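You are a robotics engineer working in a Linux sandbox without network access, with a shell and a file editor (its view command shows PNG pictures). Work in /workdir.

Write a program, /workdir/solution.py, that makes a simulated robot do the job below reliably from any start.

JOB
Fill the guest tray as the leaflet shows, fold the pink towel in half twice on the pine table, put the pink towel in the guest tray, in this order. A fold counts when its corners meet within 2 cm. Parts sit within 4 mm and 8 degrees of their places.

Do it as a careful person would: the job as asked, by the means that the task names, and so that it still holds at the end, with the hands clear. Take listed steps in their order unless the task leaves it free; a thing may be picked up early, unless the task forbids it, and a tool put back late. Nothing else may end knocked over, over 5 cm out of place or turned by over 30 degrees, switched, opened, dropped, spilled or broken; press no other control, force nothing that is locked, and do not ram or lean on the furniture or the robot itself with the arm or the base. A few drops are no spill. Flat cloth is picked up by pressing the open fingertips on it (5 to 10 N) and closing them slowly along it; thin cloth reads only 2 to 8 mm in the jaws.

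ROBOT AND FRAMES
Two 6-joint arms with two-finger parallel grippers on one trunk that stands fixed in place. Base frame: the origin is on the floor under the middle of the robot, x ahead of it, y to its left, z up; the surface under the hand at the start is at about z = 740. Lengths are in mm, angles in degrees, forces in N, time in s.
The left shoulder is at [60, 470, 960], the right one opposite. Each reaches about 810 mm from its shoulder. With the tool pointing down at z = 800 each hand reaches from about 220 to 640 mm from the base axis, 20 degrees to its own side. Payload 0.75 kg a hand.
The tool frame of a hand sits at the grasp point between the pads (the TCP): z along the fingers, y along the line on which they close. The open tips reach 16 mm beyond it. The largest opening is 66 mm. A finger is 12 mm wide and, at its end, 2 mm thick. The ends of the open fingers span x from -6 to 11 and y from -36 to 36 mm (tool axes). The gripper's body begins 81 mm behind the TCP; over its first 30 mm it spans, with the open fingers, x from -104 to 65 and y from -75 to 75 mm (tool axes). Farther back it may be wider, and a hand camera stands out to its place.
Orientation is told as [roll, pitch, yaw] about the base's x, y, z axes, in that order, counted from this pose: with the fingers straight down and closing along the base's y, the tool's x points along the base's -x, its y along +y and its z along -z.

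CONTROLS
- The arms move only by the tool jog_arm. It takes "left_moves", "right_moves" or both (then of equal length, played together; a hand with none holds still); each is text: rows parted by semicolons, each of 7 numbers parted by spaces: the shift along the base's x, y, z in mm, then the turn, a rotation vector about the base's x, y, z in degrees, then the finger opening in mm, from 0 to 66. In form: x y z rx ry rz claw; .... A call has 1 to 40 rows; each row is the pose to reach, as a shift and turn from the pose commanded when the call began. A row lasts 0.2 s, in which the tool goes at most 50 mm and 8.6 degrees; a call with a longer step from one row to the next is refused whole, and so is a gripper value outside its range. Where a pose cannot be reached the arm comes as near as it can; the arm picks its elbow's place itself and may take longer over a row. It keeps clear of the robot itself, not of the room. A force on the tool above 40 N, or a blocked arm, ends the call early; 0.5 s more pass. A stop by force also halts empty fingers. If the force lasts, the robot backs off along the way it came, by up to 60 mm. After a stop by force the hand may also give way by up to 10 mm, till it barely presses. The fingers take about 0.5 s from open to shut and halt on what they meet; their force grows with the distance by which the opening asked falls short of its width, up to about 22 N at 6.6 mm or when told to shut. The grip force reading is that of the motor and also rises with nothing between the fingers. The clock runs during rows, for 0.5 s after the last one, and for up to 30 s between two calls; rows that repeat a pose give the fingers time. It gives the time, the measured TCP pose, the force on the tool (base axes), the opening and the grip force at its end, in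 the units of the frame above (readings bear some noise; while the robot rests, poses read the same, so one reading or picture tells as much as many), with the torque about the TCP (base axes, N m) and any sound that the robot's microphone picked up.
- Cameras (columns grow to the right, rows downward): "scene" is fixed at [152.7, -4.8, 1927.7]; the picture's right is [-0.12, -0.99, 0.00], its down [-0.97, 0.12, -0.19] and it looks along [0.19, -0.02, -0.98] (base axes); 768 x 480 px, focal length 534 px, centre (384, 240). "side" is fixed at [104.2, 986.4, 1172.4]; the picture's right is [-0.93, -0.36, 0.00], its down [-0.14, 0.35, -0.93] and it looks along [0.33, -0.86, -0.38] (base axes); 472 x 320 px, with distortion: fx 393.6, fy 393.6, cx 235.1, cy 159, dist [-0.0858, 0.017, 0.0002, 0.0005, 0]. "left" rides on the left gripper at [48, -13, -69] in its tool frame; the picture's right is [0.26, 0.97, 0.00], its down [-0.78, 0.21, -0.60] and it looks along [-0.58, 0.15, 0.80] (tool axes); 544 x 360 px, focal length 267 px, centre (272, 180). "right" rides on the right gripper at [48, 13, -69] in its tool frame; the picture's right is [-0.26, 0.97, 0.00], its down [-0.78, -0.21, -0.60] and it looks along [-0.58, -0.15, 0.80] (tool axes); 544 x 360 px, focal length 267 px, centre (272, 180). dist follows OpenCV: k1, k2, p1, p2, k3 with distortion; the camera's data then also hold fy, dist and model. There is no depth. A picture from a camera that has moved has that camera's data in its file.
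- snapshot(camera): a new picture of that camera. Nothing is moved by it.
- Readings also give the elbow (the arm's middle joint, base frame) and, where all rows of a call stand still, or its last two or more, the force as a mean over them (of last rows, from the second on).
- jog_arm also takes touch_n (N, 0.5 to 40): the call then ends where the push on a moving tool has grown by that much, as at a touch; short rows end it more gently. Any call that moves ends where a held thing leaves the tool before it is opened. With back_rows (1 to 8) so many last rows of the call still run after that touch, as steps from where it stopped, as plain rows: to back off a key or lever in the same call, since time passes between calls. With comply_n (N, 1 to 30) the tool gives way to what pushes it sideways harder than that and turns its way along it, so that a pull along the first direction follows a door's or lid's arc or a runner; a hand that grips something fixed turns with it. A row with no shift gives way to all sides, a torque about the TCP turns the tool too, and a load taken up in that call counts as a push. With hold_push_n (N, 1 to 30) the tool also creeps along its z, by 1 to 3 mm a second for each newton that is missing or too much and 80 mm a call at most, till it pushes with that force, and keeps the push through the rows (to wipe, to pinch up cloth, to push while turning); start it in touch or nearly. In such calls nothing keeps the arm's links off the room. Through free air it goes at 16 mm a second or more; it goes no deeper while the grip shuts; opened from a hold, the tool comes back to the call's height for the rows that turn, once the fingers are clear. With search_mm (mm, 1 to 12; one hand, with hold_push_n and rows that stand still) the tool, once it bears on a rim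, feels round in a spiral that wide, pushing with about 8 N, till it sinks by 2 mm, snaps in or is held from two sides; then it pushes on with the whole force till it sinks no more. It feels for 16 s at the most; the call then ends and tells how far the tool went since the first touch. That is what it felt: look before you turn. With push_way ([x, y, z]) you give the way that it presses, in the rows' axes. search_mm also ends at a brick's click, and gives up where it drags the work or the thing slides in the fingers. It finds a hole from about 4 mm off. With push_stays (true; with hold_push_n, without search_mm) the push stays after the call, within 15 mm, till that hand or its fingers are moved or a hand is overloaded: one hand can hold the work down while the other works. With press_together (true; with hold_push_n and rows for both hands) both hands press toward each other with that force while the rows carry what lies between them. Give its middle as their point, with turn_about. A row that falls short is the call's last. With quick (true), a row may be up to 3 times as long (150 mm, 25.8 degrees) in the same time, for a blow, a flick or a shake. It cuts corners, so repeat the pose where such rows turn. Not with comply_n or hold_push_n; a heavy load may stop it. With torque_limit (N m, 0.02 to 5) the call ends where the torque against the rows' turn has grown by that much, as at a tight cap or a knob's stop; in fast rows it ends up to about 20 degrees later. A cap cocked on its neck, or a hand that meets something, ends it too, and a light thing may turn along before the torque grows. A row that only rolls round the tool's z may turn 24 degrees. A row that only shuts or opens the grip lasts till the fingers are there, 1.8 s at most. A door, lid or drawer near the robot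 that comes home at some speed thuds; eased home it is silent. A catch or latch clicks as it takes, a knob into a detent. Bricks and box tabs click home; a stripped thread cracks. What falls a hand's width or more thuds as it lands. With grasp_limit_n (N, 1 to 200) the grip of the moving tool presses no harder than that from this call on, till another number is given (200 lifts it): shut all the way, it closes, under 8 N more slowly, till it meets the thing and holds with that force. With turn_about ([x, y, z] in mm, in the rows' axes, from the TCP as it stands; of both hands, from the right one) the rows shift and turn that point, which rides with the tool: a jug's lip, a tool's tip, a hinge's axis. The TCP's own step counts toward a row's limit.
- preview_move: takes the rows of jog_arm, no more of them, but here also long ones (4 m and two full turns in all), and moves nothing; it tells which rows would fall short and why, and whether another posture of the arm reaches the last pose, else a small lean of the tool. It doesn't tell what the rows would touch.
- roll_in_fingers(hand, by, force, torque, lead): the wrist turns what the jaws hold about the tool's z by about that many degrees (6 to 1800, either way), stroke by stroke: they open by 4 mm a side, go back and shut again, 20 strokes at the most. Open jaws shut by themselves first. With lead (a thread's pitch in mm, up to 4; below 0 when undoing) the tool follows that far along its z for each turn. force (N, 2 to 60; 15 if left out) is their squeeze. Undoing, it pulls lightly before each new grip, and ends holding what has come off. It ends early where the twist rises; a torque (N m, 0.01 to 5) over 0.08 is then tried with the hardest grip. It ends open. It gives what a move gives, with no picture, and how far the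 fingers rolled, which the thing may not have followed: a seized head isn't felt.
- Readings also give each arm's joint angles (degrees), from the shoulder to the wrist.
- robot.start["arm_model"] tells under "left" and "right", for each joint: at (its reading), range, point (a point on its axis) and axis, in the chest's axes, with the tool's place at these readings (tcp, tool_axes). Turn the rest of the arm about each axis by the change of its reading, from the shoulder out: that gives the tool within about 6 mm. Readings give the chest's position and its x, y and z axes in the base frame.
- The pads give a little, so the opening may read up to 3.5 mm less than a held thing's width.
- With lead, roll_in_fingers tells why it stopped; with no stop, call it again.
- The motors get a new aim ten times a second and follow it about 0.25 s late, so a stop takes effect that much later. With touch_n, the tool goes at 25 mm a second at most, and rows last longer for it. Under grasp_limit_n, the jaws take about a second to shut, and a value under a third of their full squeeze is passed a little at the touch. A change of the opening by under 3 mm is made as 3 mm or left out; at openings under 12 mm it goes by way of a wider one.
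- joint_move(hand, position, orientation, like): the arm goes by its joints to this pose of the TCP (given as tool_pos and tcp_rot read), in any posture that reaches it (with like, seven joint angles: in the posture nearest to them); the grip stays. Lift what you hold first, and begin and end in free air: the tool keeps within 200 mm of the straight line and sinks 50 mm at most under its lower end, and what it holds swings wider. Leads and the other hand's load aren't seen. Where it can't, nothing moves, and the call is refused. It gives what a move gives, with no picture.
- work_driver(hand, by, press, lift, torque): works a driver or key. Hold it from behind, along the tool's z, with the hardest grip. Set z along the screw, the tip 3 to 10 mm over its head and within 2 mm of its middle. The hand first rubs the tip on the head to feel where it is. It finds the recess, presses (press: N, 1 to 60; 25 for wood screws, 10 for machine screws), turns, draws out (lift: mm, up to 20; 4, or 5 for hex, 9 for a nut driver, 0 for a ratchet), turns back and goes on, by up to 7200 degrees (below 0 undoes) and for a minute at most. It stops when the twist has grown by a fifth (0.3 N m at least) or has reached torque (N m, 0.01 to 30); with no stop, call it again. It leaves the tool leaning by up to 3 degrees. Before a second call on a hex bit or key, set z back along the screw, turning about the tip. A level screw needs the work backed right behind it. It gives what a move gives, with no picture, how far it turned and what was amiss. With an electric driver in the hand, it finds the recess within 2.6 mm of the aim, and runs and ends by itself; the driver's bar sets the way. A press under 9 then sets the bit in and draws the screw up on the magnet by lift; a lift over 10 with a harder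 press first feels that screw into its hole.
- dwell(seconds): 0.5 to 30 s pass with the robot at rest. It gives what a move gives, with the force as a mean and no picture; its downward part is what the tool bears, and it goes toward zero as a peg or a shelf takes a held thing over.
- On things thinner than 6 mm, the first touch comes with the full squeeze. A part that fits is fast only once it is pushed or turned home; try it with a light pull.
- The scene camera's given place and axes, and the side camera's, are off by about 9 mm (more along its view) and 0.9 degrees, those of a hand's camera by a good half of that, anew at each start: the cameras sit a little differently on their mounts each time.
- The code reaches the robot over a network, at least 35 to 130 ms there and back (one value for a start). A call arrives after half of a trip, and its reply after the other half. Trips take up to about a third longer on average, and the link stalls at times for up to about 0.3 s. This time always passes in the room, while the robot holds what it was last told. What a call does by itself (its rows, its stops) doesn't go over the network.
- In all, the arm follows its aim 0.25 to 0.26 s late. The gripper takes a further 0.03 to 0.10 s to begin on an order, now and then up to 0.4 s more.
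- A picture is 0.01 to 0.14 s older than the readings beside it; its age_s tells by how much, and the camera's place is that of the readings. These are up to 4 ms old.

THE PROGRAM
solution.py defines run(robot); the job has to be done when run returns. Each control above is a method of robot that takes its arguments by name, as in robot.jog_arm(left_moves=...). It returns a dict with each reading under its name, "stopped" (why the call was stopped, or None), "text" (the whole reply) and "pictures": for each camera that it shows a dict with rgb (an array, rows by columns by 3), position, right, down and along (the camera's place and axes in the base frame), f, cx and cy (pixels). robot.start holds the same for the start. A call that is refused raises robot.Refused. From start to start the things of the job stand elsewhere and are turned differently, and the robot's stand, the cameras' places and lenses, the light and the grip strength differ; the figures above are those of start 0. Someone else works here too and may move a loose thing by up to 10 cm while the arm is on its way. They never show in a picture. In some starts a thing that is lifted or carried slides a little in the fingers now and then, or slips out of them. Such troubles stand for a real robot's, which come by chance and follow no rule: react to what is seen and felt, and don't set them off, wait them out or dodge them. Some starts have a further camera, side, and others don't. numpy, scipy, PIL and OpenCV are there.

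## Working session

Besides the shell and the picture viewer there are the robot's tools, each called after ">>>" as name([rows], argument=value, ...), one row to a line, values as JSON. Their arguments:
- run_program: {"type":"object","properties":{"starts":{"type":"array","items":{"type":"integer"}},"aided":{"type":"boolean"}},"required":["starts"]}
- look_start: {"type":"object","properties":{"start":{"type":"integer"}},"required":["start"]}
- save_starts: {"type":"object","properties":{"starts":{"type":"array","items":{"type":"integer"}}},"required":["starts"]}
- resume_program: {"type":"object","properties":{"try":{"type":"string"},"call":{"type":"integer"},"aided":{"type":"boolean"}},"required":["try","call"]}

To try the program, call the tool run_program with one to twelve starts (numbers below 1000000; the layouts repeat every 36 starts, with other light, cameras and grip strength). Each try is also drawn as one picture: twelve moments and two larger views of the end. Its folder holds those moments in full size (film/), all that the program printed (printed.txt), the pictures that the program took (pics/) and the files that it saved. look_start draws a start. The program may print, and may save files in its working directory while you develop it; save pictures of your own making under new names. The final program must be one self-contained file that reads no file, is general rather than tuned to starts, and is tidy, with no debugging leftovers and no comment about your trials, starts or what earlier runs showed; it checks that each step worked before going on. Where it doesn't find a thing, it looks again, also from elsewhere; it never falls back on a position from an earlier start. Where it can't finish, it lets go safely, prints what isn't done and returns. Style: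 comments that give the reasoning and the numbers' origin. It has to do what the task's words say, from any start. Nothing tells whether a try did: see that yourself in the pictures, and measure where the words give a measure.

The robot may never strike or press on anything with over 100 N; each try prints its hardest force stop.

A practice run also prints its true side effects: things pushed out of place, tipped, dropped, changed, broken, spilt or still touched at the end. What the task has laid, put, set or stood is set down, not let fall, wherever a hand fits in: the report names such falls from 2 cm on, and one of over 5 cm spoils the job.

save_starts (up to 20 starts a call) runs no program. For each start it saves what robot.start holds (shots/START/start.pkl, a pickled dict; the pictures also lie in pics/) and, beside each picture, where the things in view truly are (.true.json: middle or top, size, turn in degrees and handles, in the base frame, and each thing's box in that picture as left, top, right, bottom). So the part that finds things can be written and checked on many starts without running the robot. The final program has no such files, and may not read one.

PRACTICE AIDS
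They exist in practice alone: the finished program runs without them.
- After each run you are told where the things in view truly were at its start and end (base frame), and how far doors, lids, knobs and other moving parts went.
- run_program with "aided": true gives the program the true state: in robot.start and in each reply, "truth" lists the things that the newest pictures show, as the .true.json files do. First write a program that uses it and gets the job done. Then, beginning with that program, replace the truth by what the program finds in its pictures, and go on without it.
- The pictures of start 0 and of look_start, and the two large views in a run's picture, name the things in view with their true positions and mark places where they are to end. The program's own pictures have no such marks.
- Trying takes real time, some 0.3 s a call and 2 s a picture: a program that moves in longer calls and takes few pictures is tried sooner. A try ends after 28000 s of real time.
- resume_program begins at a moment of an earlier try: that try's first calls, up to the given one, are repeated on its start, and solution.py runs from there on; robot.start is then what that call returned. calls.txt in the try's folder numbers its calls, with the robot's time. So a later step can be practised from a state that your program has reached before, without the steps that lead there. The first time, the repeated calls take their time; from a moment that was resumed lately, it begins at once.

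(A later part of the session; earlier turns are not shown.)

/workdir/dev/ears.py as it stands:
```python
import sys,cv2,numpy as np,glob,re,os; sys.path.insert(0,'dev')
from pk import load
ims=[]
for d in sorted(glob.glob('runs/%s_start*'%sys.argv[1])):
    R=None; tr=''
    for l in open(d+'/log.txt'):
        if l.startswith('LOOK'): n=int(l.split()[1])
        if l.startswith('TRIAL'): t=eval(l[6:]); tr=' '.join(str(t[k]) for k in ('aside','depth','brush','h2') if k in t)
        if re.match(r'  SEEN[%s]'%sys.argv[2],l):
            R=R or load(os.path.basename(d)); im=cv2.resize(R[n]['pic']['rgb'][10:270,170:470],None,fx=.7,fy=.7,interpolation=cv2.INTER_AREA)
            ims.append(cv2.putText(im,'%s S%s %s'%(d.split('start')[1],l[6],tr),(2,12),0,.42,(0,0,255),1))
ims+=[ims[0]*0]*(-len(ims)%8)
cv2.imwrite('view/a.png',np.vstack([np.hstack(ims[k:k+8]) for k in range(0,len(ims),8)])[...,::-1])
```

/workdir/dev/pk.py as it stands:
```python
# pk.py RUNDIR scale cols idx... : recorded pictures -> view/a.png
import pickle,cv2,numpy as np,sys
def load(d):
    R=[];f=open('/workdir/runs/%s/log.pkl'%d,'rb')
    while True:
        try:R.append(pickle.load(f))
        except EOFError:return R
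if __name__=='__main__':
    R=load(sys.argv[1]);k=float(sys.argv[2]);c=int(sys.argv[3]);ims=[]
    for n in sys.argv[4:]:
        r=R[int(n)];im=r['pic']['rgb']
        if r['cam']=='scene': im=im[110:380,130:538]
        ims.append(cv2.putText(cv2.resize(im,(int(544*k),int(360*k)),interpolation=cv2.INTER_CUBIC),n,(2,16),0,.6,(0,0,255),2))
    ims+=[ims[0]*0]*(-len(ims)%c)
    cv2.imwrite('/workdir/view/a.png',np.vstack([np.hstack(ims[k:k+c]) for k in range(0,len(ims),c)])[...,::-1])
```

```bash
cd /workdir; cat src/40_table.py; cat dev/show.py; cat dev/exp34.py
```

```text
# --------------------------------------------------------------------------
# The table: what stands on it, and how the hands get about above it
# --------------------------------------------------------------------------

CELL = 4.0
CORNER = np.array([120.0, -800.0])       # of the map, whose rows run along x
GROUND = np.stack(np.meshgrid(CORNER[0] + CELL * np.arange(200), CORNER[1] + CELL * np.arange(400), [TABLE_Z],
                              indexing="ij"), -1)[:, :, 0]
HEAP_HEIGHT, LEAFLET_HEIGHT = 65.0, 270.0


def cells(points):
    """The map's (row, column) under each point."""
    return tuple(np.clip(((points[..., :2] - CORNER) / CELL).round().astype(int), 0, np.array(GROUND.shape[:2]) - 1).T)


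def hull_mask(rows, columns):
    mask = np.zeros(GROUND.shape[:2], np.uint8)
    return cv2.fillConvexPoly(mask, cv2.convexHull(np.stack([columns, rows], 1).astype(np.int32)), 1) > 0


def gripper_points(hand, width):
    """Points all over the gripper, in tool axes: the fingers, the underside
    of the body as the robot's description gives it, and the camera."""
    fingers = [finger_section(side, width, back) for side in (-1, 1) for back in (0, 8, 16, 25, 35, 50, 65, 80, 97)]
    body = [[x, y, -81] for x in np.linspace(-104, 65, 12) for y in np.linspace(-75, 75, 11) if abs(y) < 35 or abs(x) < 45]
    camera = np.array(list(itertools.product((-16, 0, 16), repeat=3))) + [54, -14 * hand.side, -74]
    return np.vstack(fingers + [body, camera, ring(-120, 55)[::2], ring(-160, 50)[::2]])


class Table:
    """Keeps a map of heights and moves the hands clear of it."""

    def __init__(self, robot):
        self.rig = Rig(robot)
        self.world = World(self.rig)
        self.things = self.world.things
        self.tray = self.things["guest tray"]
        self.top = self.towel = np.zeros(GROUND.shape[:2], bool)

    def heights(self, without=(), margin=8.0, heap=HEAP_HEIGHT):
        """The height of what is in the way at each cell, widened by a margin."""
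        heights = np.maximum(self.towel * heap, self.world.leaflet * LEAFLET_HEIGHT)
        for thing in self.things.values():
            if thing.local is not None and thing not in without and not thing.holder:
                own = hull_mask(*cells(thing.corners())) * (thing.corners()[:, 2].max() - TABLE_Z)
                for middle, half in (BOARD, TOWEL_BAY) if thing is self.tray else ():
                    own[hull_mask(*cells((ring(0, *half, 1) + middle) @ thing.local[1].T + thing.place))] = middle[2]
                heights = np.maximum(heights, own)
        size = 2 * int(margin / CELL) + 1
        return TABLE_Z + cv2.dilate(heights, cv2.getStructuringElement(cv2.MORPH_ELLIPSE, (size, size)))

    def bulk(self, hand):
        """The gripper and what it holds, as points in tool axes."""
        held = [thing.solid @ thing.local[1].T + thing.local[0] for thing in self.things.values() if thing.holder is hand]
        return np.vstack([gripper_points(hand, hand.width)] + held)

    @staticmethod
    def clearance(points, pose, heights):
        points = points @ pose[1].T + pose[0]
        return (points[:, 2] - heights[cells(points)]).min()

    def route(self, hand, goal, clear, heights):
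        """Three poses on one level that lead to over the goal. The level is as
        low as is safe, and a load goes round tall things, so that it falls least if it slips."""
        points, start = self.bulk(hand), hand.pose()
        half = hand.between(start, goal, 0.5)

        def through(via):
            poses = [blend(a, b, t) for a, b in ((start, via), (via, goal)) for t in np.linspace(0, 1, 25)]
            z = max(pose[0][2] + clear - self.clearance(points, pose, heights) for pose in poses)
            poses = [raised(pose, max(0, z - pose[0][2])) for pose in poses]
            awkward = sum(not hand.can_pass(*pose) for pose in poses[2:-2:3])
            return z + 0.1 * (norm(via[0] - start[0]) + norm(goal[0] - via[0])) + 1000 * awkward, [poses[0], poses[25], poses[-1]]

        routes = [through(half)]
        if routes[0][0] > 1500 or any(thing.holder is hand for thing in self.things.values()):
            spots = GROUND[::10, ::10][ndimage.binary_erosion(self.top, iterations=8)[::10, ::10]] + (half[0][2] - TABLE_Z) * UP
            routes += [through((spot, half[1])) for spot in spots
                       if norm(spot - half[0]) < 0.6 * norm(goal[0] - start[0]) and hand.can_reach(spot, half[1])]
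        return min(routes, key=lambda route: route[0])[1]

    def travel(self, goals, clear=15.0, step=40.0):
        """Bring each hand to its pose: straight up, across, and straight down."""
        heights = self.heights(margin=16)
        self.rig.move({hand: self.route(hand, goal, clear, heights) + [goal] for hand, goal in goals.items()}, step)
        self.rig.expect(goals)

    def park(self, *hands):
        """Beside the shoulders, where the arms hide nothing from the scene camera."""
        goals = {hand: (np.array([230, 630 * hand.side, 1020.0]), tool_axes(20 * hand.side))
                 for hand in hands or self.rig.hands}
        away = {hand: goal for hand, goal in goals.items() if norm(hand.place - goal[0]) > 40}
        if away:
            heights = self.heights(margin=16)
            self.rig.move({hand: self.route(hand, goal, 40, heights) + [goal] for hand, goal in away.items()}, 48)
        for hand, goal in goals.items():
            if not hand.in_step or norm(hand.place - goal[0]) > 40 or abs(hand.q[3]) > 90:
                self.rig.jump(hand, *goal)

    def overview(self):
        """Park, and map the table from the scene camera. Returns the view."""
        self.park()
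        view = self.world.scene = self.world.look("scene")
        uv = view.project(GROUND)
        wood, pink, white = ((sample(view.likeness(colour), uv) > 0.5) & view.within(uv, 0) for colour in ("wood", "pink", "white"))
        self.top = hull_mask(*np.nonzero(blobs(ndimage.binary_opening(wood, iterations=3))[0]))
        self.towel = np.any(blobs(ndimage.binary_opening(pink, iterations=2), 100) + [np.zeros_like(pink)], axis=0)
        self.world.heap = hull_mask(*np.nonzero(self.towel)) if self.towel.any() else self.towel
        # The leaflet is the one white thing on the table of over 100 square centimetres.
        sheets = blobs(ndimage.binary_opening(white & ndimage.binary_erosion(self.top, iterations=3)), 10000 / CELL ** 2)
        self.world.leaflet = hull_mask(*np.nonzero(sheets[0])) if sheets else np.zeros_like(white)
        return view

    def look_pose(self, hand, target, tool, distance):
        """A pose with these tool axes from which the target shows just beyond the fingertips."""
        eye, axes = self.world.cameras[hand.name].local
        return target - tool @ (eye + distance * axes @ unit([0, -0.3, 1])), tool

    def follow(self, view, thing, near=None):
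        """Fit a thing where it was, or else find it where it has got to. To the
        scene camera a bottle is 14 px wide, so its colour in the old place will do."""
        bottle = thing.pieces[0].colour in ("orange", "purple")
        if thing.local is not None and (self.world.fit(view, thing) or bottle and not view.hand and view.shows(thing)):
            return True
        return self.world.find(view, thing, near)

    def tour(self, first=None):
        """Views of the hands' cameras from all over the table, beginning at a place."""
        spots = [np.array([x, y, TABLE_Z]) for y in range(500, -501, -250) for x in (400, 640)]
        if first is not None:
            spots = [first] + sorted(spots, key=lambda spot: norm(spot - first))
        for spot in spots:
            hand = self.rig.left if spot[1] > 0 else self.rig.right
            self.park(*(other for other in self.rig.hands if other is not hand))
            self.travel({hand: self.look_pose(hand, spot, tool_axes(hand.bearing(spot), 10), 340)}, 50)
            yield self.world.look(hand.name)

    def search(self, thing):
        """Look for a thing with the hands' cameras. How a dropped one lies is judged afresh."""
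        look = self.world.find if thing.dropped else self.follow
        if not any(look(view, thing) for view in self.tour(thing.local and thing.place)):
            raise Failed("the %s is not to be seen" % thing.name)

    def survey(self):
        """Find the things, then let each hand look at them from several sides,
        which tells the filter the arm's errors."""
        rig, world = self.rig, self.world
        for hand in rig.hands:
            rig.jump(hand, at_height(hand.place, max(hand.place[2], 1020)), hand.axes)
        view = self.overview()
        for thing in self.things.values():
            world.find(view, thing)
        for thing in (self.tray, self.things["tumbler"]):
            if thing.local is None:
                self.search(thing)
        parts = [thing.place for thing in self.things.values() if thing is not self.tray and thing.local is not None]
        targets = {rig.left: np.mean(parts, axis=0), rig.right: self.tray.place}
        with_fingers = set()
        for turn, tilt, distance in ((0, 0, 360), (55, 12, 340), (10, -18, 300), (-55, 10, 340), (-10, 32, 330)):
            poses = {hand: self.look_pose(hand, target, tool_axes(hand.bearing(target) + turn * hand.side, tilt), distance)
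                     for hand, target in targets.items()}
            self.travel(poses, 50)
            for hand in rig.hands:
                view = world.look(hand.name)
                if hand not in with_fingers and world.find_fingers(view):
                    with_fingers.add(hand)
                for thing in self.things.values():
                    if thing.local is not None:
                        world.fit(view, thing, least=0.35)
        if len(with_fingers) < 2:
            raise Failed("a hand's camera does not show its fingers")
def corners_(): return np.array(TRUTH['pink towel']['own_corners']) if 'pink towel' in TRUTH else None
def cerr(corner):
    c=corners_()
    if c is None: return ''
    d=corner.place-c; d=d[np.linalg.norm(d[:,:2],axis=1)<35]
    return 'err %s'%np.int32(d.round()).tolist()
def show(T,n):
    if 'pink towel' in TRUTH and not n.startswith(('STEP','strung','tri')): film(T,'scene')
    c=corners_(); t=''
    if c is not None:
        D=np.linalg.norm((c[:,None]-c)[...,:2],axis=2); o=np.argsort(c[:,2]+1e3*(c[:,1]>c[:,1].min()+120)); c=c[o]
        t='open %.2f '%TRUTH['pink towel']['lies_open']
        if D.max()<70: t+='stack %s %s max %.0f'%(np.int32(c[0]).tolist(),np.int32(c[1:]-c[0]).tolist(),D.max())
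        elif np.sort(D,1)[:,1].max()<60: t+='pairs %s %s'%(np.int32(c[1]-c[0]).tolist(),np.int32(c[3]-c[2]).tolist())
        else: t+=str(np.int32(c).tolist())
    log(n,'t%.0f'%T.rig.time,t,[h.width for h in T.rig.hands])
i_=lambda v:np.int32(np.round(v)).tolist()
ORDER=[]
def stack(fresh=False):
    c=corners_()
    if c is None: return ''
    if fresh or not ORDER: ORDER[:]=np.argsort(c[:,2])
    c=c[ORDER]; return '%s %s max %.0f'%(i_(c[0]-[0,0,740]),i_(c[1:]-c[0]),np.linalg.norm((c[:,None]-c)[...,:2],axis=2).max())
def spread_(): c=corners_(); return np.linalg.norm((c[:,None]-c)[...,:2],axis=2).max()
def rim(edge,inward):
    c=corners_()
    return 99 if c is None else (c[c[:,2].argmin()]-edge)@inward-3
def stage(F,name,cam='scene'):
    if corners_() is not None: film(F.table,cam)
    log('  '+name,F.rig.right.width,'SHORT'*F.rig.short,stack())
def missed(): return corners_() is not None and corners_()[:,2].min()<762
def endlook(F,p,inward):
    if corners_() is None: return
    T=F.table; H=F.rig.right
    T.travel({H:(*T.look_pose(H,p+15*(inward+np.cross(inward,UP)),tool_axes(heading(inward)-35,10),170),OPEN)},20); stage(F,'end','right')
def seen(F,pts):
    c=corners_(); pts=np.array(pts); t=''
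    if c is not None:
        c=c[np.linalg.norm((c-pts[0])[:,:2],axis=1)<80]; c=c[np.argsort(c[:,2])]
        t='true %.0f %s'%(gap(c[:,:2]) if len(c)>1 else 99,str(i_((c-pts[0])[:,:2])).replace(' ',''))
    log('  SEEN%d %.0f %s'%(F.folds,gap(pts),str(i_((pts[1:]-pts[0])[:,:2])).replace(' ','')),t)
@guarded
def run(robot):
    s=int(os.getcwd().split('start')[-1])
    T=restore(robot,'/workdir/runs/084_start%d/ck_slip.pkl'%s); T.side=False
    for b in [*T.world.things.values(),*T.world.cameras.values(),*T.world.fingers.values()]:
        if 'pieces' in b.__dict__: b.shape=b.__dict__.pop('pieces')
    T.world.leaflet=T.leaflet
    F=Filler(T); b=F.bring; n=[0]
    def bring(thing,seen):
        n[0]+=1
        if thing.name!='soap dish' or n[0]>6: raise SystemError
        b(thing,seen)
    F.bring=bring; F.fill()
```

```bash
cd /workdir; grep -v "^   fit" runs/087_start195/log.txt | head -120; python3 dev/ears.py 087 23
```

```text
LOOK 0 scene t=5.6 call 4
LOOK 1 left t=10.9 call 6
LOOK 2 right t=10.9 call 7
LOOK 3 left t=15.8 call 9
LOOK 4 right t=15.8 call 10
LOOK 5 left t=19.2 call 12
LOOK 6 right t=19.2 call 13
LOOK 7 left t=23.1 call 15
LOOK 8 right t=23.1 call 16
LOOK 9 left t=26.4 call 18
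LOOK 10 right t=26.4 call 19
LOOK 11 scene t=30.1 call 21
PLAN soap dish left tilt 8 w 56 spot [288. -44. 740.] 
LOOK 12 left t=34.0 call 23
LOOK 13 left t=35.8 call 25
FAILED the soap dish is not where it was
LOOK 14 scene t=39.2 call 27
PLAN soap dish left tilt 0 w 56 spot [288. -44. 740.] 
LOOK 15 left t=44.4 call 29
LOOK 16 left t=46.0 call 31
LOOK 17 left t=52.8 call 37
   hold 55.1 [-0.1  0.2 -0.3] [ 0.   0.4 -0.2]
LOOK 18 left t=72.0 call 52
   hold 55.1 [ 0.  -0.1 -0. ] [0.1 0.1 0. ]
LOOK 19 left t=76.1 call 56
LOOK 20 scene t=81.5 call 58
PLAN soap dish right tilt 0 w 56 spot None 
LOOK 21 right t=86.0 call 60
LOOK 22 right t=87.7 call 62
LOOK 23 right t=95.0 call 68
   hold 55.1 [-0.3  0.2 -0. ] [-0.1 -0.2  0.7]
LOOK 24 right t=108.1 call 79
   hold 55.1 [0. 0. 0.] [0.1 0.1 0.1]
LOOK 25 right t=109.9 call 81
   hold 55.1 [0. 0. 0.] [-0.  0.  0.]
   above [ 0.8 -0.5 10.3]
   first 7.74601412059144
LOOK 26 right t=112.3 call 84
   hold 55.1 [ 0.  0. -0.] [ 0. -0. -0.]
   down [ 0.1 -0.5 -1.3] 0.0
LOOK 27 right t=115.4 call 87
   released [-0.3 -0.2 -1.4]
LOOK 28 scene t=118.3 call 89
PLAN guest soap left tilt 0 w 40 spot [244.  12. 740.] 
LOOK 29 left t=121.5 call 91
LOOK 30 left t=123.2 call 93
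LOOK 31 left t=127.1 call 97
   hold 38.9 [0.  0.1 0.2] [-0.2  0.5 -0.1]
LOOK 32 left t=149.3 call 115
   hold 38.9 [ 0.1  0.  -0. ] [ 0.1 -0.2 -0.1]
LOOK 33 left t=153.4 call 119
LOOK 34 scene t=158.8 call 121
PLAN guest soap right tilt 0 w 40 spot None 
LOOK 35 right t=164.2 call 123
LOOK 36 right t=166.0 call 125
LOOK 37 right t=170.1 call 129
   hold 38.9 [-0.2  0.1 -0.1] [-0.1  0.4  0. ]
LOOK 38 right t=183.9 call 141
   hold 38.9 [0.  0.  0.1] [0.  0.2 0. ]
LOOK 39 right t=185.8 call 143
   hold 38.9 [0. 0. 0.] [0.  0.2 0.1]
LOOK 40 right t=192.5 call 148
   hold 38.9 [-0.2 -0.1 -2.7] [-0.2 -0.9  0.3]
   above [ 0.1  0.6 18.1]
   first 5.9945186510580015
LOOK 41 right t=198.5 call 153
   hold 38.9 [1.2 0.1 2.5] [-0.1  5.9 -0.1]
   down [2.6 0.5 5.2] 3.4783577502880476
LOOK 42 right t=201.2 call 156
   released [2.1 0.4 1.9]
LOOK 43 scene t=204.3 call 158
PLAN guest soap right tilt 0 w 40 spot None 
LOOK 44 right t=207.2 call 160
LOOK 45 right t=209.2 call 162
FAILED the fingers missed the guest soap
LOOK 46 scene t=218.7 call 169
LOOK 47 right t=223.2 call 171
LOOK 48 right t=225.1 call 173
LOOK 49 right t=227.0 call 175
PLAN guest soap right tilt 0 w 40 spot [ 500. -608.  740.] 
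LOOK 50 right t=230.4 call 177
LOOK 51 right t=232.6 call 179
LOOK 52 right t=236.8 call 183
   hold 38.9 [-1.9  0.3 -1.1] [ 0.1 -0.4  0.7]
STOP stopped in row 3 (right hand): the held thing left the tool; the commanded pose is now the measured one
FAILED the guest soap has slipped
LOOK 53 scene t=245.7 call 190
    trial 0.56 [ 370 -543  740] [ 0.  0. 10.]
LOOK 54 right t=249.7 call 192
    trial 0.98 [ 369 -542  740] [ 0.  0. 10.]
PLAN guest soap right tilt 0 w 40 spot None 
LOOK 55 right t=253.9 call 194
LOOK 56 right t=255.6 call 196
LOOK 57 right t=259.7 call 200
   hold 38.9 [-0.2  0.2  0.4] [ 0.1  0.6 -0.3]
LOOK 58 right t=265.9 call 206
   hold 38.9 [0.  0.  0.1] [ 0.  -0.  -0.1]
LOOK 59 right t=267.7 call 208
   hold 38.9 [0.  0.  0.1] [-0. -0.  0.]
   above [-0.  -0.2 18.1]
   first 6.604823672075213
LOOK 60 right t=271.4 call 212
   hold 38.9 [-0. -0. -0.] [-0. -0.  0.]
   down [-0.2  1.1  9.4] 8.892308846501793
LOOK 61 right t=273.9 call 215
   released [0.8 1.2 2.3]
LOOK 62 scene t=277.2 call 217
PLAN guest soap right tilt 0 w 40 spot None 
LOOK 63 right t=280.3 call 219
FAILED the guest soap is not where it was
LOOK 64 scene t=283.6 call 221
LOOK 65 left t=286.1 call 223
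LOOK 66 left t=288.4 call 225
LOOK 67 left t=291.1 call 227
LOOK 68 left t=293.3 call 229
LOOK 69 right t=301.1 call 232
LOOK 70 right t=304.0 call 234
LOOK 71 right t=307.6 call 236
LOOK 72 right t=309.9 call 238
LOOK 73 right t=312.7 call 240
```

View /workdir/view/a.png

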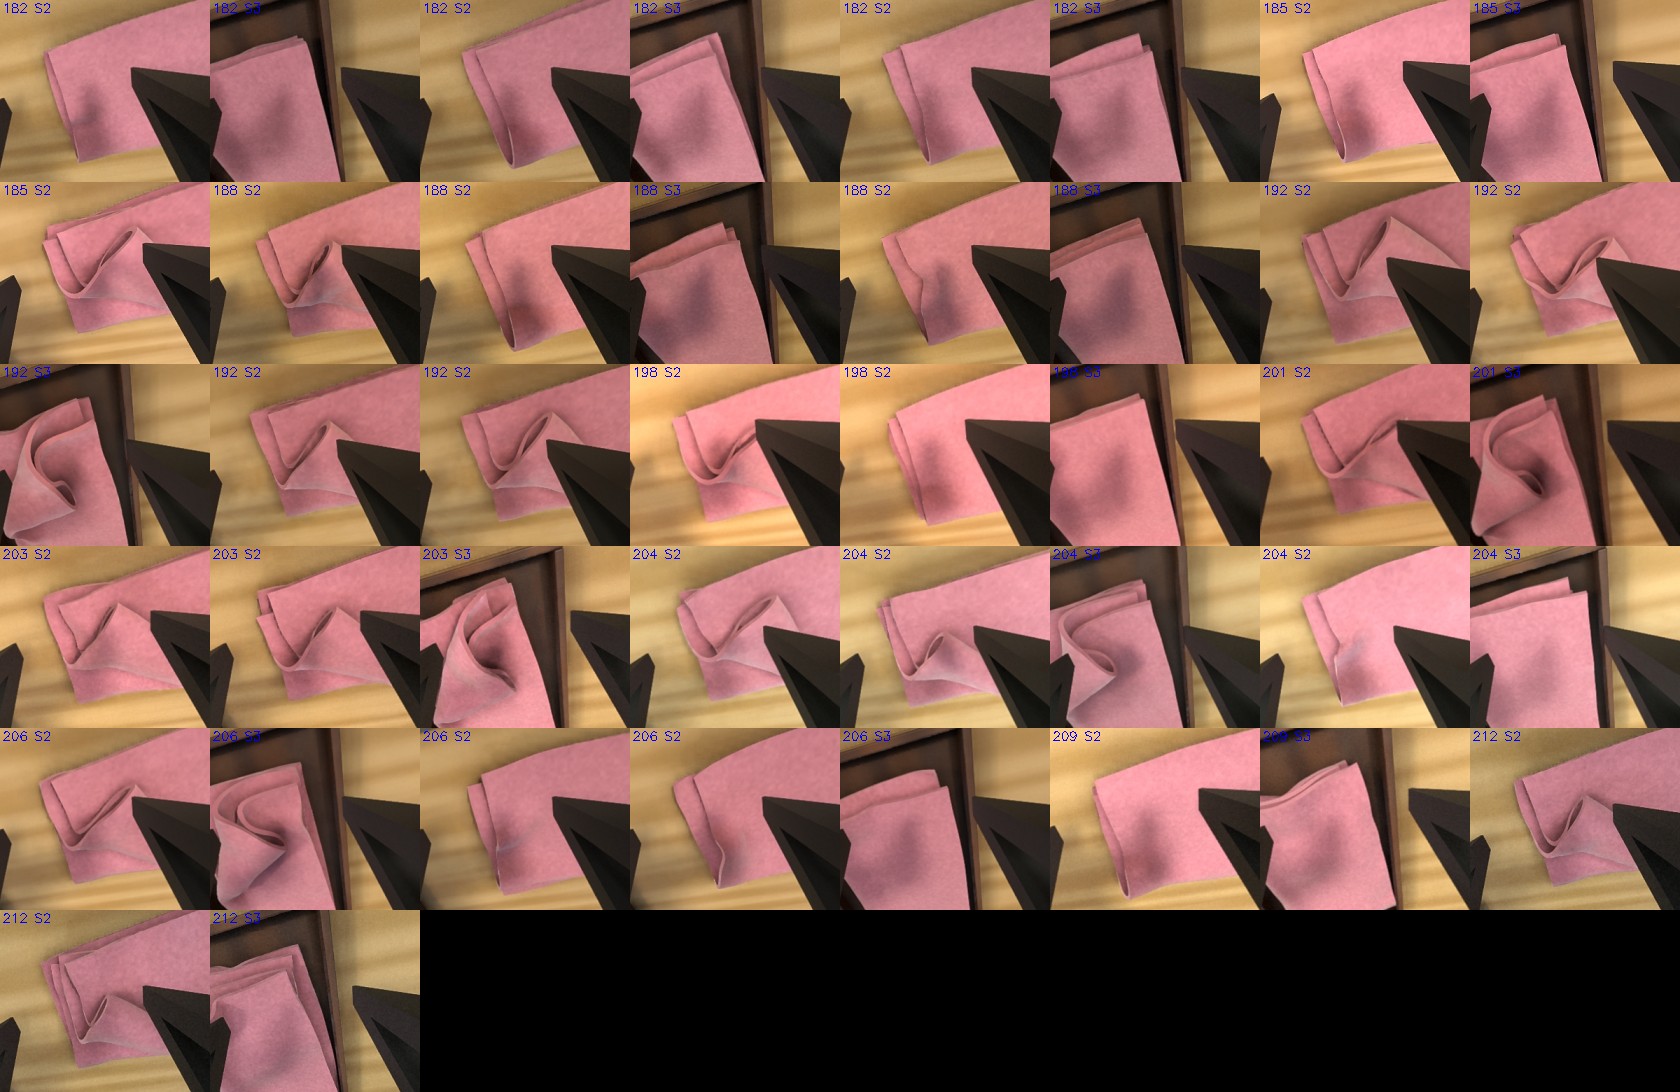

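```bash
cd /workdir; diff dev/src_0845/70_towel.py src/70_towel.py; ls runs | tail -30; grep -h TRIAL runs/084_start*/log.txt | sort | uniq -c | head -40; python3 dev/ears.py 084 2
```

```text
12,14c12,14
< # How far along an edge from its corner one layer is held, and the strip and the
< # packet. These are held near enough to their middle to hang straight.
< BESIDE, ASIDE = 20.0, 55.0
---
> # How far along an edge from its corner one layer is held, and the packet. Held
> # nearer to its middle, the packet hangs straighter, but its corners droop and are tucked in.
> BESIDE, ASIDE = 20.0, 43.0
24a25,26
> MEET = 20.0                              # the job's measure for a fold
> V=dict(landr=29,landl=35,ry=-6,ly=-8,aside=40,depth=36,in2=29,h2=20,brush=28,rim=3,thick=9.7,swerve=20,drag=20)
55a58,61
> class Spoilt(Failed):
>     """A fold has come out badly, and only spreading the towel again helps."""
> 
> 
77a84,86
>         # The folds cover three corners: the two at the strip's right end, and the upper one at its left end,
>         # which is kept as its distance from the lower one along the end.
>         self.lowest, self.second, self.skew = None, None, 0.0
121c130
<     def pinch(self, holds, depth, opening, force=7.0):
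---
>     def pinch(self, holds, depth, opening, force=7.0, under=0.0):
124c133
<         the edge, the way inward, and the tool's axes."""
---
>         the edge, the way inward, and the tool's axes. Layers so thick `under` it are left lying."""
126c135
<         rows = {hand: [(*over(edge + (depth - abs(axes[:, 1] @ inward) * width / 2) * inward, axes, 1, width), width)
---
>         rows = {hand: [(*over(edge + (depth - abs(axes[:, 1] @ inward) * width / 2) * inward, axes, 1 + under, width), width)
155c164
<     def release(self, outward):
---
>     def release(self, outward, brush=22):
160c169
<         self.rig.move({hand: [(hand.place + 22 * way + 2 * UP, hand.axes), (hand.place + 30 * way + 60 * UP, hand.axes)]
---
>         self.rig.move({hand: [(hand.place + brush * way + 2 * UP, hand.axes), (hand.place + (brush + 8) * way + 60 * UP, hand.axes)]
164c173
<         """Measure each hand's corner from close by, with the wrist as it will be at work."""
---
>         """Measure each hand's corner from close by, with the wrist as it will be at work. Returns the views."""
166a176
>         views = {hand: self.world.look(hand.name) for hand in goals}
168d177
<             view = self.world.look(hand.name)
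170,171c179,180
<             corner.fit(view, 20)
<             n=corner.fit(view, 8)
---
>             corner.fit(views[hand], 20)
>             n=corner.fit(views[hand], 8)
174a184,194
>         return views
> 
>     def stack(self, hand, corner, axes=DOWN):
>         """The corners that show in a stack of them, the top one first."""
>         return corner.layers(self.inspect({hand: (corner, axes)})[hand])
> 
>     def demand(self, corners, within):
>         """Make sure that these corners meet. If they do not, the towel is to be spread out anew."""
>         seen(self,corners)
>         if gap(corners) > within:
>             raise Spoilt("its corners lie %.0f mm apart" % gap(corners))
178c198
<     def take_tip(self, hand, shape, ways):
---
>     def take_tip(self, hand, shape, ways, under=0.0):
186c206
<                 self.pinch({hand: (tip, inward, chosen[0])}, TIP_DEPTH, 56)
---
>                 self.pinch({hand: (tip, inward, chosen[0])}, TIP_DEPTH, 56, under=under)
203,204c223,228
<                     self.rig.play({hand: [(*pose, opening) for opening in [OPEN] * 21 + [*np.linspace(OPEN, 0, 12)]]}, False,
<                                   hold_push_n=8, push_way=[0, 0, -1])
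---
>                     openings = [OPEN] * 21 + [*np.linspace(OPEN, 0, 12)]
>                     for _ in range(4):    # the robot breaks off where a rising fold falls back
>                         self.rig.play({hand: [(*pose, opening) for opening in openings]}, False, hold_push_n=8, push_way=[0, 0, -1])
>                         if not self.rig.stopped:
>                             break
>                         pose, openings = hand.pose(), np.linspace(hand.width, 0, 9)
244c268,271
<         if self.on_tray(shape) or not self.take_tip(left, shape, first + np.arange(0, 360, 30)):
---
>         # Folded, it is taken by its top corner alone.
>         folded, self.folds = self.folds, 0
>         first, under = {1: (135, LAYER), 2: (225, 3 * LAYER)}.get(folded, (first, 0))
>         if self.on_tray(shape) or not self.take_tip(left, shape, first + np.arange(0, 360, 30), under):
338c365,366
<         return Stance(edge + 31 * inward - 10 * LEFT, inward, (-15, -10), height=16)
---
>         inside, leftward = (V['landl'], V['ly']) if hand is self.rig.left else (V['landr'], V['ry'])
>         return Stance(edge + inside * inward + leftward * LEFT, inward, (-15, -10), height=16)
374a403
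>         self.lowest = lower[rig.right]
388,391c417,424
<         left = self.rig.left
< 
<         def stances():
<             (edge, inward), (target, back) = corners[3].beside(0, ASIDE), corners[0].beside(1, ASIDE - 4)
---
>         left, right = self.rig.hands
>         self.second = self.stack(right, corners[0])[0]
>         self.demand([self.lowest.place, self.second], MEET)
>         self.table.park(right)
> 
>         def stances(middle):
>             # The inner layer has the shorter way round the fold and comes out 15 mm longer. Each end gets half of that.
>             (edge, inward), (along, back) = corners[3].beside(0, V['aside']), self.lowest.edges[::-1]
393c426
<                     Stance(target + 19 * back, back, (15, 10, 5, 0, -5, -10), -1, height=18))
---
>                     Stance(middle + (V['aside'] - 4 - self.skew / 2) * along + V['in2'] * back, back, (15, 10, 5, 0, -5, -10), -1, height=V['h2']))
395,398c428,433
<         taking, laying = self.plan(left, *stances())
<         self.inspect({left: (corners[0], laying)})
<         self.inspect({left: (corners[3], taking)})
<         source, target = stances()
---
>         taking, laying = self.plan(left, *stances(corners[0].place))
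>         middle = self.stack(left, corners[0], laying).mean(0)
>         ends = self.stack(left, corners[3], taking)
>         self.skew = (ends[0] - ends[3]) @ corners[3].edges[0]
>         self.demand(ends, MEET)
>         source, target = stances(middle)
400,401c435
<         self.pinch({left: (*corners[3].beside(0, ASIDE), taking)}, STRIP_DEPTH, 44, 5)
<         show(self.table,'pinched')
---
>         self.pinch({left: (*corners[3].beside(0, V['aside']), taking)}, V['depth'], V['depth'] + 14, 5)
403,405c437,439
<         self.haul({left: [over(target.spot, laying, 18)]}, 8)
<         log('  landed',left.place-over(target.spot,laying,18)[0],left.width)
<         self.release({left: -target.inward})
---
>         self.haul({left: [over(target.spot, laying, target.height)]}, 8)
>         log('  landed',left.place-over(target.spot,laying,target.height)[0],left.width)
>         self.release({left: -target.inward}, V['brush'])
409,413c443,450
<     @staticmethod
<     def open_end(corner):
<         """Where the packet is taken, and the way into it. The lowest layer's edge mostly lies 8 mm inside the outline."""
<         edge, inward = corner.beside(1, ASIDE)
<         return edge + 8 * inward, inward
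---
>     def open_end(self):
>         """Where the packet is taken, and the way into it, turned as far as the wrist needs."""
>         edge, heights = self.lowest.place + ASIDE * self.lowest.edges[1] - V['rim'] * LEFT, self.table.heights(heap=0)
>         for angle in min(heading(self.lowest.edges[0]), 95) - np.arange(0, 16, 3):
>             poses = [page_pose(edge, toward(angle), row) for row in (PAGE_PUSH[0], PAGE_TURN[1])]
>             if all(self.strain(self.rig.right, pose[:2], pose[2], heights) < np.inf for pose in poses):
>                 return edge, toward(angle)
>         raise Spoilt("it lies out of the right hand's reach")
415c452
<     def take_packet(self, corner):
---
>     def take_packet(self):
418,423c455,456
<         self.inspect({right: (corner, page_pose(*self.open_end(corner), (0, 0, OPEN, 20, 0, 0))[1])})
<         self.table.follow(self.world.look("scene"), self.table.tray)
<         edge, inward = self.open_end(corner)
<         push, heights = [page_pose(edge, inward, row) for row in PAGE_PUSH], self.table.heights(heap=0)
<         if any(self.strain(right, pose[:2], pose[2], heights) == np.inf for pose in (push[0], page_pose(edge, inward, PAGE_TURN[1]))):
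<             raise Failed("the folded towel lies out of the right hand's reach")
---
>         edge, inward = self.open_end()
>         push = [page_pose(edge, inward, row) for row in PAGE_PUSH]
434,435c467,473
<         stage(self,'lifted','right')
<         if missed():
---
>         # With the end lifted, the table shows where it lay, unless a layer has stayed there.
>         view = self.world.look("right")
>         below = [edge + depth * inward + aside * np.cross(inward, UP) + LAYER * UP for depth in (25, 30, 35) for aside in range(-20, 6, 5)]
>         stayed = sample(view.likeness("pink"), view.project(below)).mean()
>         log('  lifted',right.width,'stayed %.2f'%stayed,'MISS'*bool(missed()),stack())
>         # Four layers read 8 to 9 mm, and more if one is doubled back.
>         if stayed > 0.35 or right.width > V['thick']:
438c476
<             raise Failed("a layer of the towel has slipped out")
---
>             raise Spoilt("its layers did not come evenly between the fingers")
450c488,494
<         self.haul({right: [page_held(edge, inward, 165, 223)]}, 22)
---
>         # Held off its middle, it hangs askew. So the sweep begins further to the right.
>         aside = V['swerve'] * np.cross(inward, UP)
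>         # The hand draws back as fast as it sinks, and drags the packet a little. Slack would rise in a hump.
>         d=V['drag']
>         sweep = [page_held(edge + share * aside, inward, further+d, higher) for further, higher, share
>                  in ((165, 223, 1), (120, 163, 1), (75, 118, 0.7), (45, 83, 0.4), (25, 58, 0.2))]
>         self.haul({right: sweep[:1]}, 22)
453,454c497
<         self.rig.play({right: [page_held(edge, inward, *row) for row in ((120, 163), (75, 118), (45, 83), (25, 58))]}, False, quick=True)
<         log('  quick',right.width)
---
>         self.rig.play({right: sweep[1:]}, False, quick=True)
461c504,507
<         self.take_packet(corner)
---
>         shown = self.stack(self.rig.right, corner)
>         third = shown[0] + self.skew * corner.edges[1] - 6 * corner.edges[0]
>         self.demand([self.lowest.place, self.second, third, *shown], MEET - 3)
>         self.take_packet()
463,465c509,510
<         # The end falls 8 mm beyond its aim.
<         self.lay_packet(place + axes @ (TOWEL_BAY[0] + [8 - LENGTH / 4, WIDTH / 4 + 2 - ASIDE, 1]), level(axes[:, 0]))
<         endlook(self,place + axes @ (TOWEL_BAY[0] + [- LENGTH / 4, WIDTH / 4, 12]),level(axes[:, 0]))
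---
>         # The end falls 4 mm beyond its aim.
>         self.lay_packet(place + axes @ (TOWEL_BAY[0] + [4 - LENGTH / 4, WIDTH / 4 - 2 - ASIDE, 1]), level(axes[:, 0]))
484,486c529,538
<     def is_stowed(self, shape):
<         inside = (shape.outline - self.table.tray.place) @ self.table.tray.pose()[1] - TOWEL_BAY[0]
<         return (np.abs(inside[:, :2]) < TOWEL_BAY[1] + 12).all() and 0.9 < shape.area / (LENGTH * WIDTH / 4) < 1.4
---
>     def check_stowed(self, shape):
>         """It has to lie within the bay's walls, with its corners together."""
>         place, axes = self.table.tray.pose()
>         inside = ((shape.outline - place) @ axes - TOWEL_BAY[0])[:, :2]
>         log('  inside',inside.min(0),inside.max(0),'area %.2f'%(shape.area / (LENGTH * WIDTH / 4)))
>         if (np.abs(inside) > TOWEL_BAY[1] + 12).any() or not 0.9 < shape.area / (LENGTH * WIDTH / 4) < 1.4:
>             raise Spoilt("it does not lie flat in the tray")
>         near = inside[(inside @ [-1, 1]).argmax()]
>         corner = Corner(place + axes @ (TOWEL_BAY[0] + [*near, 0]), [level(axes[:, 0]), level(-axes[:, 1])], 4 * LAYER)
>         self.demand(self.stack(self.rig.right, corner, tool_axes(heading(axes[:, 0]))), MEET)
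489c541
<         """Do what comes next for the towel as it lies."""
---
>         """Do what comes next for the towel as it lies. Returns whether the work is done."""
494a547,550
>         near = {right: corners[0], left: corners[3]}
>         if self.folds == 3 and self.mishaps <= 2:
>             self.check_stowed(shape)
>             return True
499,500c555
<             return
<         if self.folds == 1 and self.measures(shape, corners, LENGTH, WIDTH / 2 + 4):
---
>         elif self.folds == 1 and self.measures(shape, corners, LENGTH, WIDTH / 2 + 4):
504,508c559,560
<             return
<         self.folds = 0
<         near = {right: corners[0], left: corners[3]}
<         if (shape.area > 0.7 * LENGTH * WIDTH and self.long_edge(near)
<                 and all(self.choose(hand, *self.first_stances(hand, corner))[0] < np.inf for hand, corner in near.items())):
---
>         elif (shape.area > 0.7 * LENGTH * WIDTH and self.long_edge(near)
>               and all(self.choose(hand, *self.first_stances(hand, corner))[0] < np.inf for hand, corner in near.items())):
509a562
>             self.folds = 0
512,513c565,567
<             return
<         self.spread(shape)
---
>         else:
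>             self.spread(shape)
>         return False
541c595
<         for self.rounds in range(30):
---
>         for self.rounds in range(60):
544,545d597
<             if self.folds == 3 and self.is_stowed(shape):
<                 return
547c599,600
<                 self.step(shape)
---
>                 if self.step(shape):
>                     return
550c603
<                 trouble, self.mishaps = str(failure), (self.mishaps + 1) % 4
---
>                 trouble, self.mishaps = str(failure), 3 if isinstance(failure, Spoilt) else (self.mishaps + 1) % 4
080_start29
081_start29
082_start29
083_start29
084_start109
084_start112
084_start138
084_start141
084_start144
084_start147
084_start150
084_start153
084_start155
084_start158
084_start161
084_start164
085_start141
086_start153
087_start182
087_start185
087_start188
087_start192
087_start195
087_start198
087_start201
087_start203
087_start204
087_start206
087_start209
087_start212
      1 TRIAL {'span': 16, 'land1': 28, 'aside': 40, 'depth': 30, 'brush': 22, 'h2': 24, 'drag': 26}
      1 TRIAL {'span': 16, 'land1': 28, 'aside': 40, 'depth': 36, 'brush': 22, 'h2': 17, 'drag': 26}
      1 TRIAL {'span': 16, 'land1': 28, 'aside': 40, 'depth': 36, 'brush': 38, 'h2': 17, 'drag': 16}
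      1 TRIAL {'span': 16, 'land1': 28, 'aside': 55, 'depth': 30, 'brush': 22, 'h2': 24, 'drag': 16}
      1 TRIAL {'span': 16, 'land1': 28, 'aside': 55, 'depth': 30, 'brush': 38, 'h2': 24, 'drag': 16}
      1 TRIAL {'span': 16, 'land1': 28, 'aside': 55, 'depth': 36, 'brush': 22, 'h2': 24, 'drag': 26}
      1 TRIAL {'span': 16, 'land1': 28, 'aside': 55, 'depth': 36, 'brush': 38, 'h2': 17, 'drag': 26}
      2 TRIAL {'span': 16, 'land1': 33, 'aside': 40, 'depth': 36, 'brush': 38, 'h2': 17, 'drag': 16}
      1 TRIAL {'span': 16, 'land1': 33, 'aside': 40, 'depth': 36, 'brush': 38, 'h2': 24, 'drag': 26}
      1 TRIAL {'span': 16, 'land1': 33, 'aside': 55, 'depth': 30, 'brush': 22, 'h2': 24, 'drag': 26}
      1 TRIAL {'span': 16, 'land1': 33, 'aside': 55, 'depth': 30, 'brush': 38, 'h2': 17, 'drag': 26}
      2 TRIAL {'span': 16, 'land1': 33, 'aside': 55, 'depth': 36, 'brush': 22, 'h2': 24, 'drag': 26}
      1 TRIAL {'span': 4, 'land1': 28, 'aside': 40, 'depth': 30, 'brush': 22, 'h2': 17, 'drag': 16}
      1 TRIAL {'span': 4, 'land1': 28, 'aside': 40, 'depth': 30, 'brush': 38, 'h2': 17, 'drag': 26}
      1 TRIAL {'span': 4, 'land1': 28, 'aside': 40, 'depth': 36, 'brush': 22, 'h2': 17, 'drag': 26}
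      2 TRIAL {'span': 4, 'land1': 28, 'aside': 55, 'depth': 30, 'brush': 38, 'h2': 17, 'drag': 16}
      1 TRIAL {'span': 4, 'land1': 28, 'aside': 55, 'depth': 36, 'brush': 38, 'h2': 17, 'drag': 16}
      2 TRIAL {'span': 4, 'land1': 28, 'aside': 55, 'depth': 36, 'brush': 38, 'h2': 24, 'drag': 26}
      1 TRIAL {'span': 4, 'land1': 33, 'aside': 40, 'depth': 30, 'brush': 22, 'h2': 17, 'drag': 16}
      1 TRIAL {'span': 4, 'land1': 33, 'aside': 40, 'depth': 36, 'brush': 22, 'h2': 24, 'drag': 26}
      1 TRIAL {'span': 4, 'land1': 33, 'aside': 40, 'depth': 36, 'brush': 38, 'h2': 24, 'drag': 16}
      1 TRIAL {'span': 4, 'land1': 33, 'aside': 40, 'depth': 36, 'brush': 38, 'h2': 24, 'drag': 26}
      1 TRIAL {'span': 4, 'land1': 33, 'aside': 55, 'depth': 30, 'brush': 22, 'h2': 17, 'drag': 16}
      1 TRIAL {'span': 4, 'land1': 33, 'aside': 55, 'depth': 36, 'brush': 22, 'h2': 17, 'drag': 26}
      1 TRIAL {'span': 4, 'land1': 33, 'aside': 55, 'depth': 36, 'brush': 22, 'h2': 24, 'drag': 26}
```

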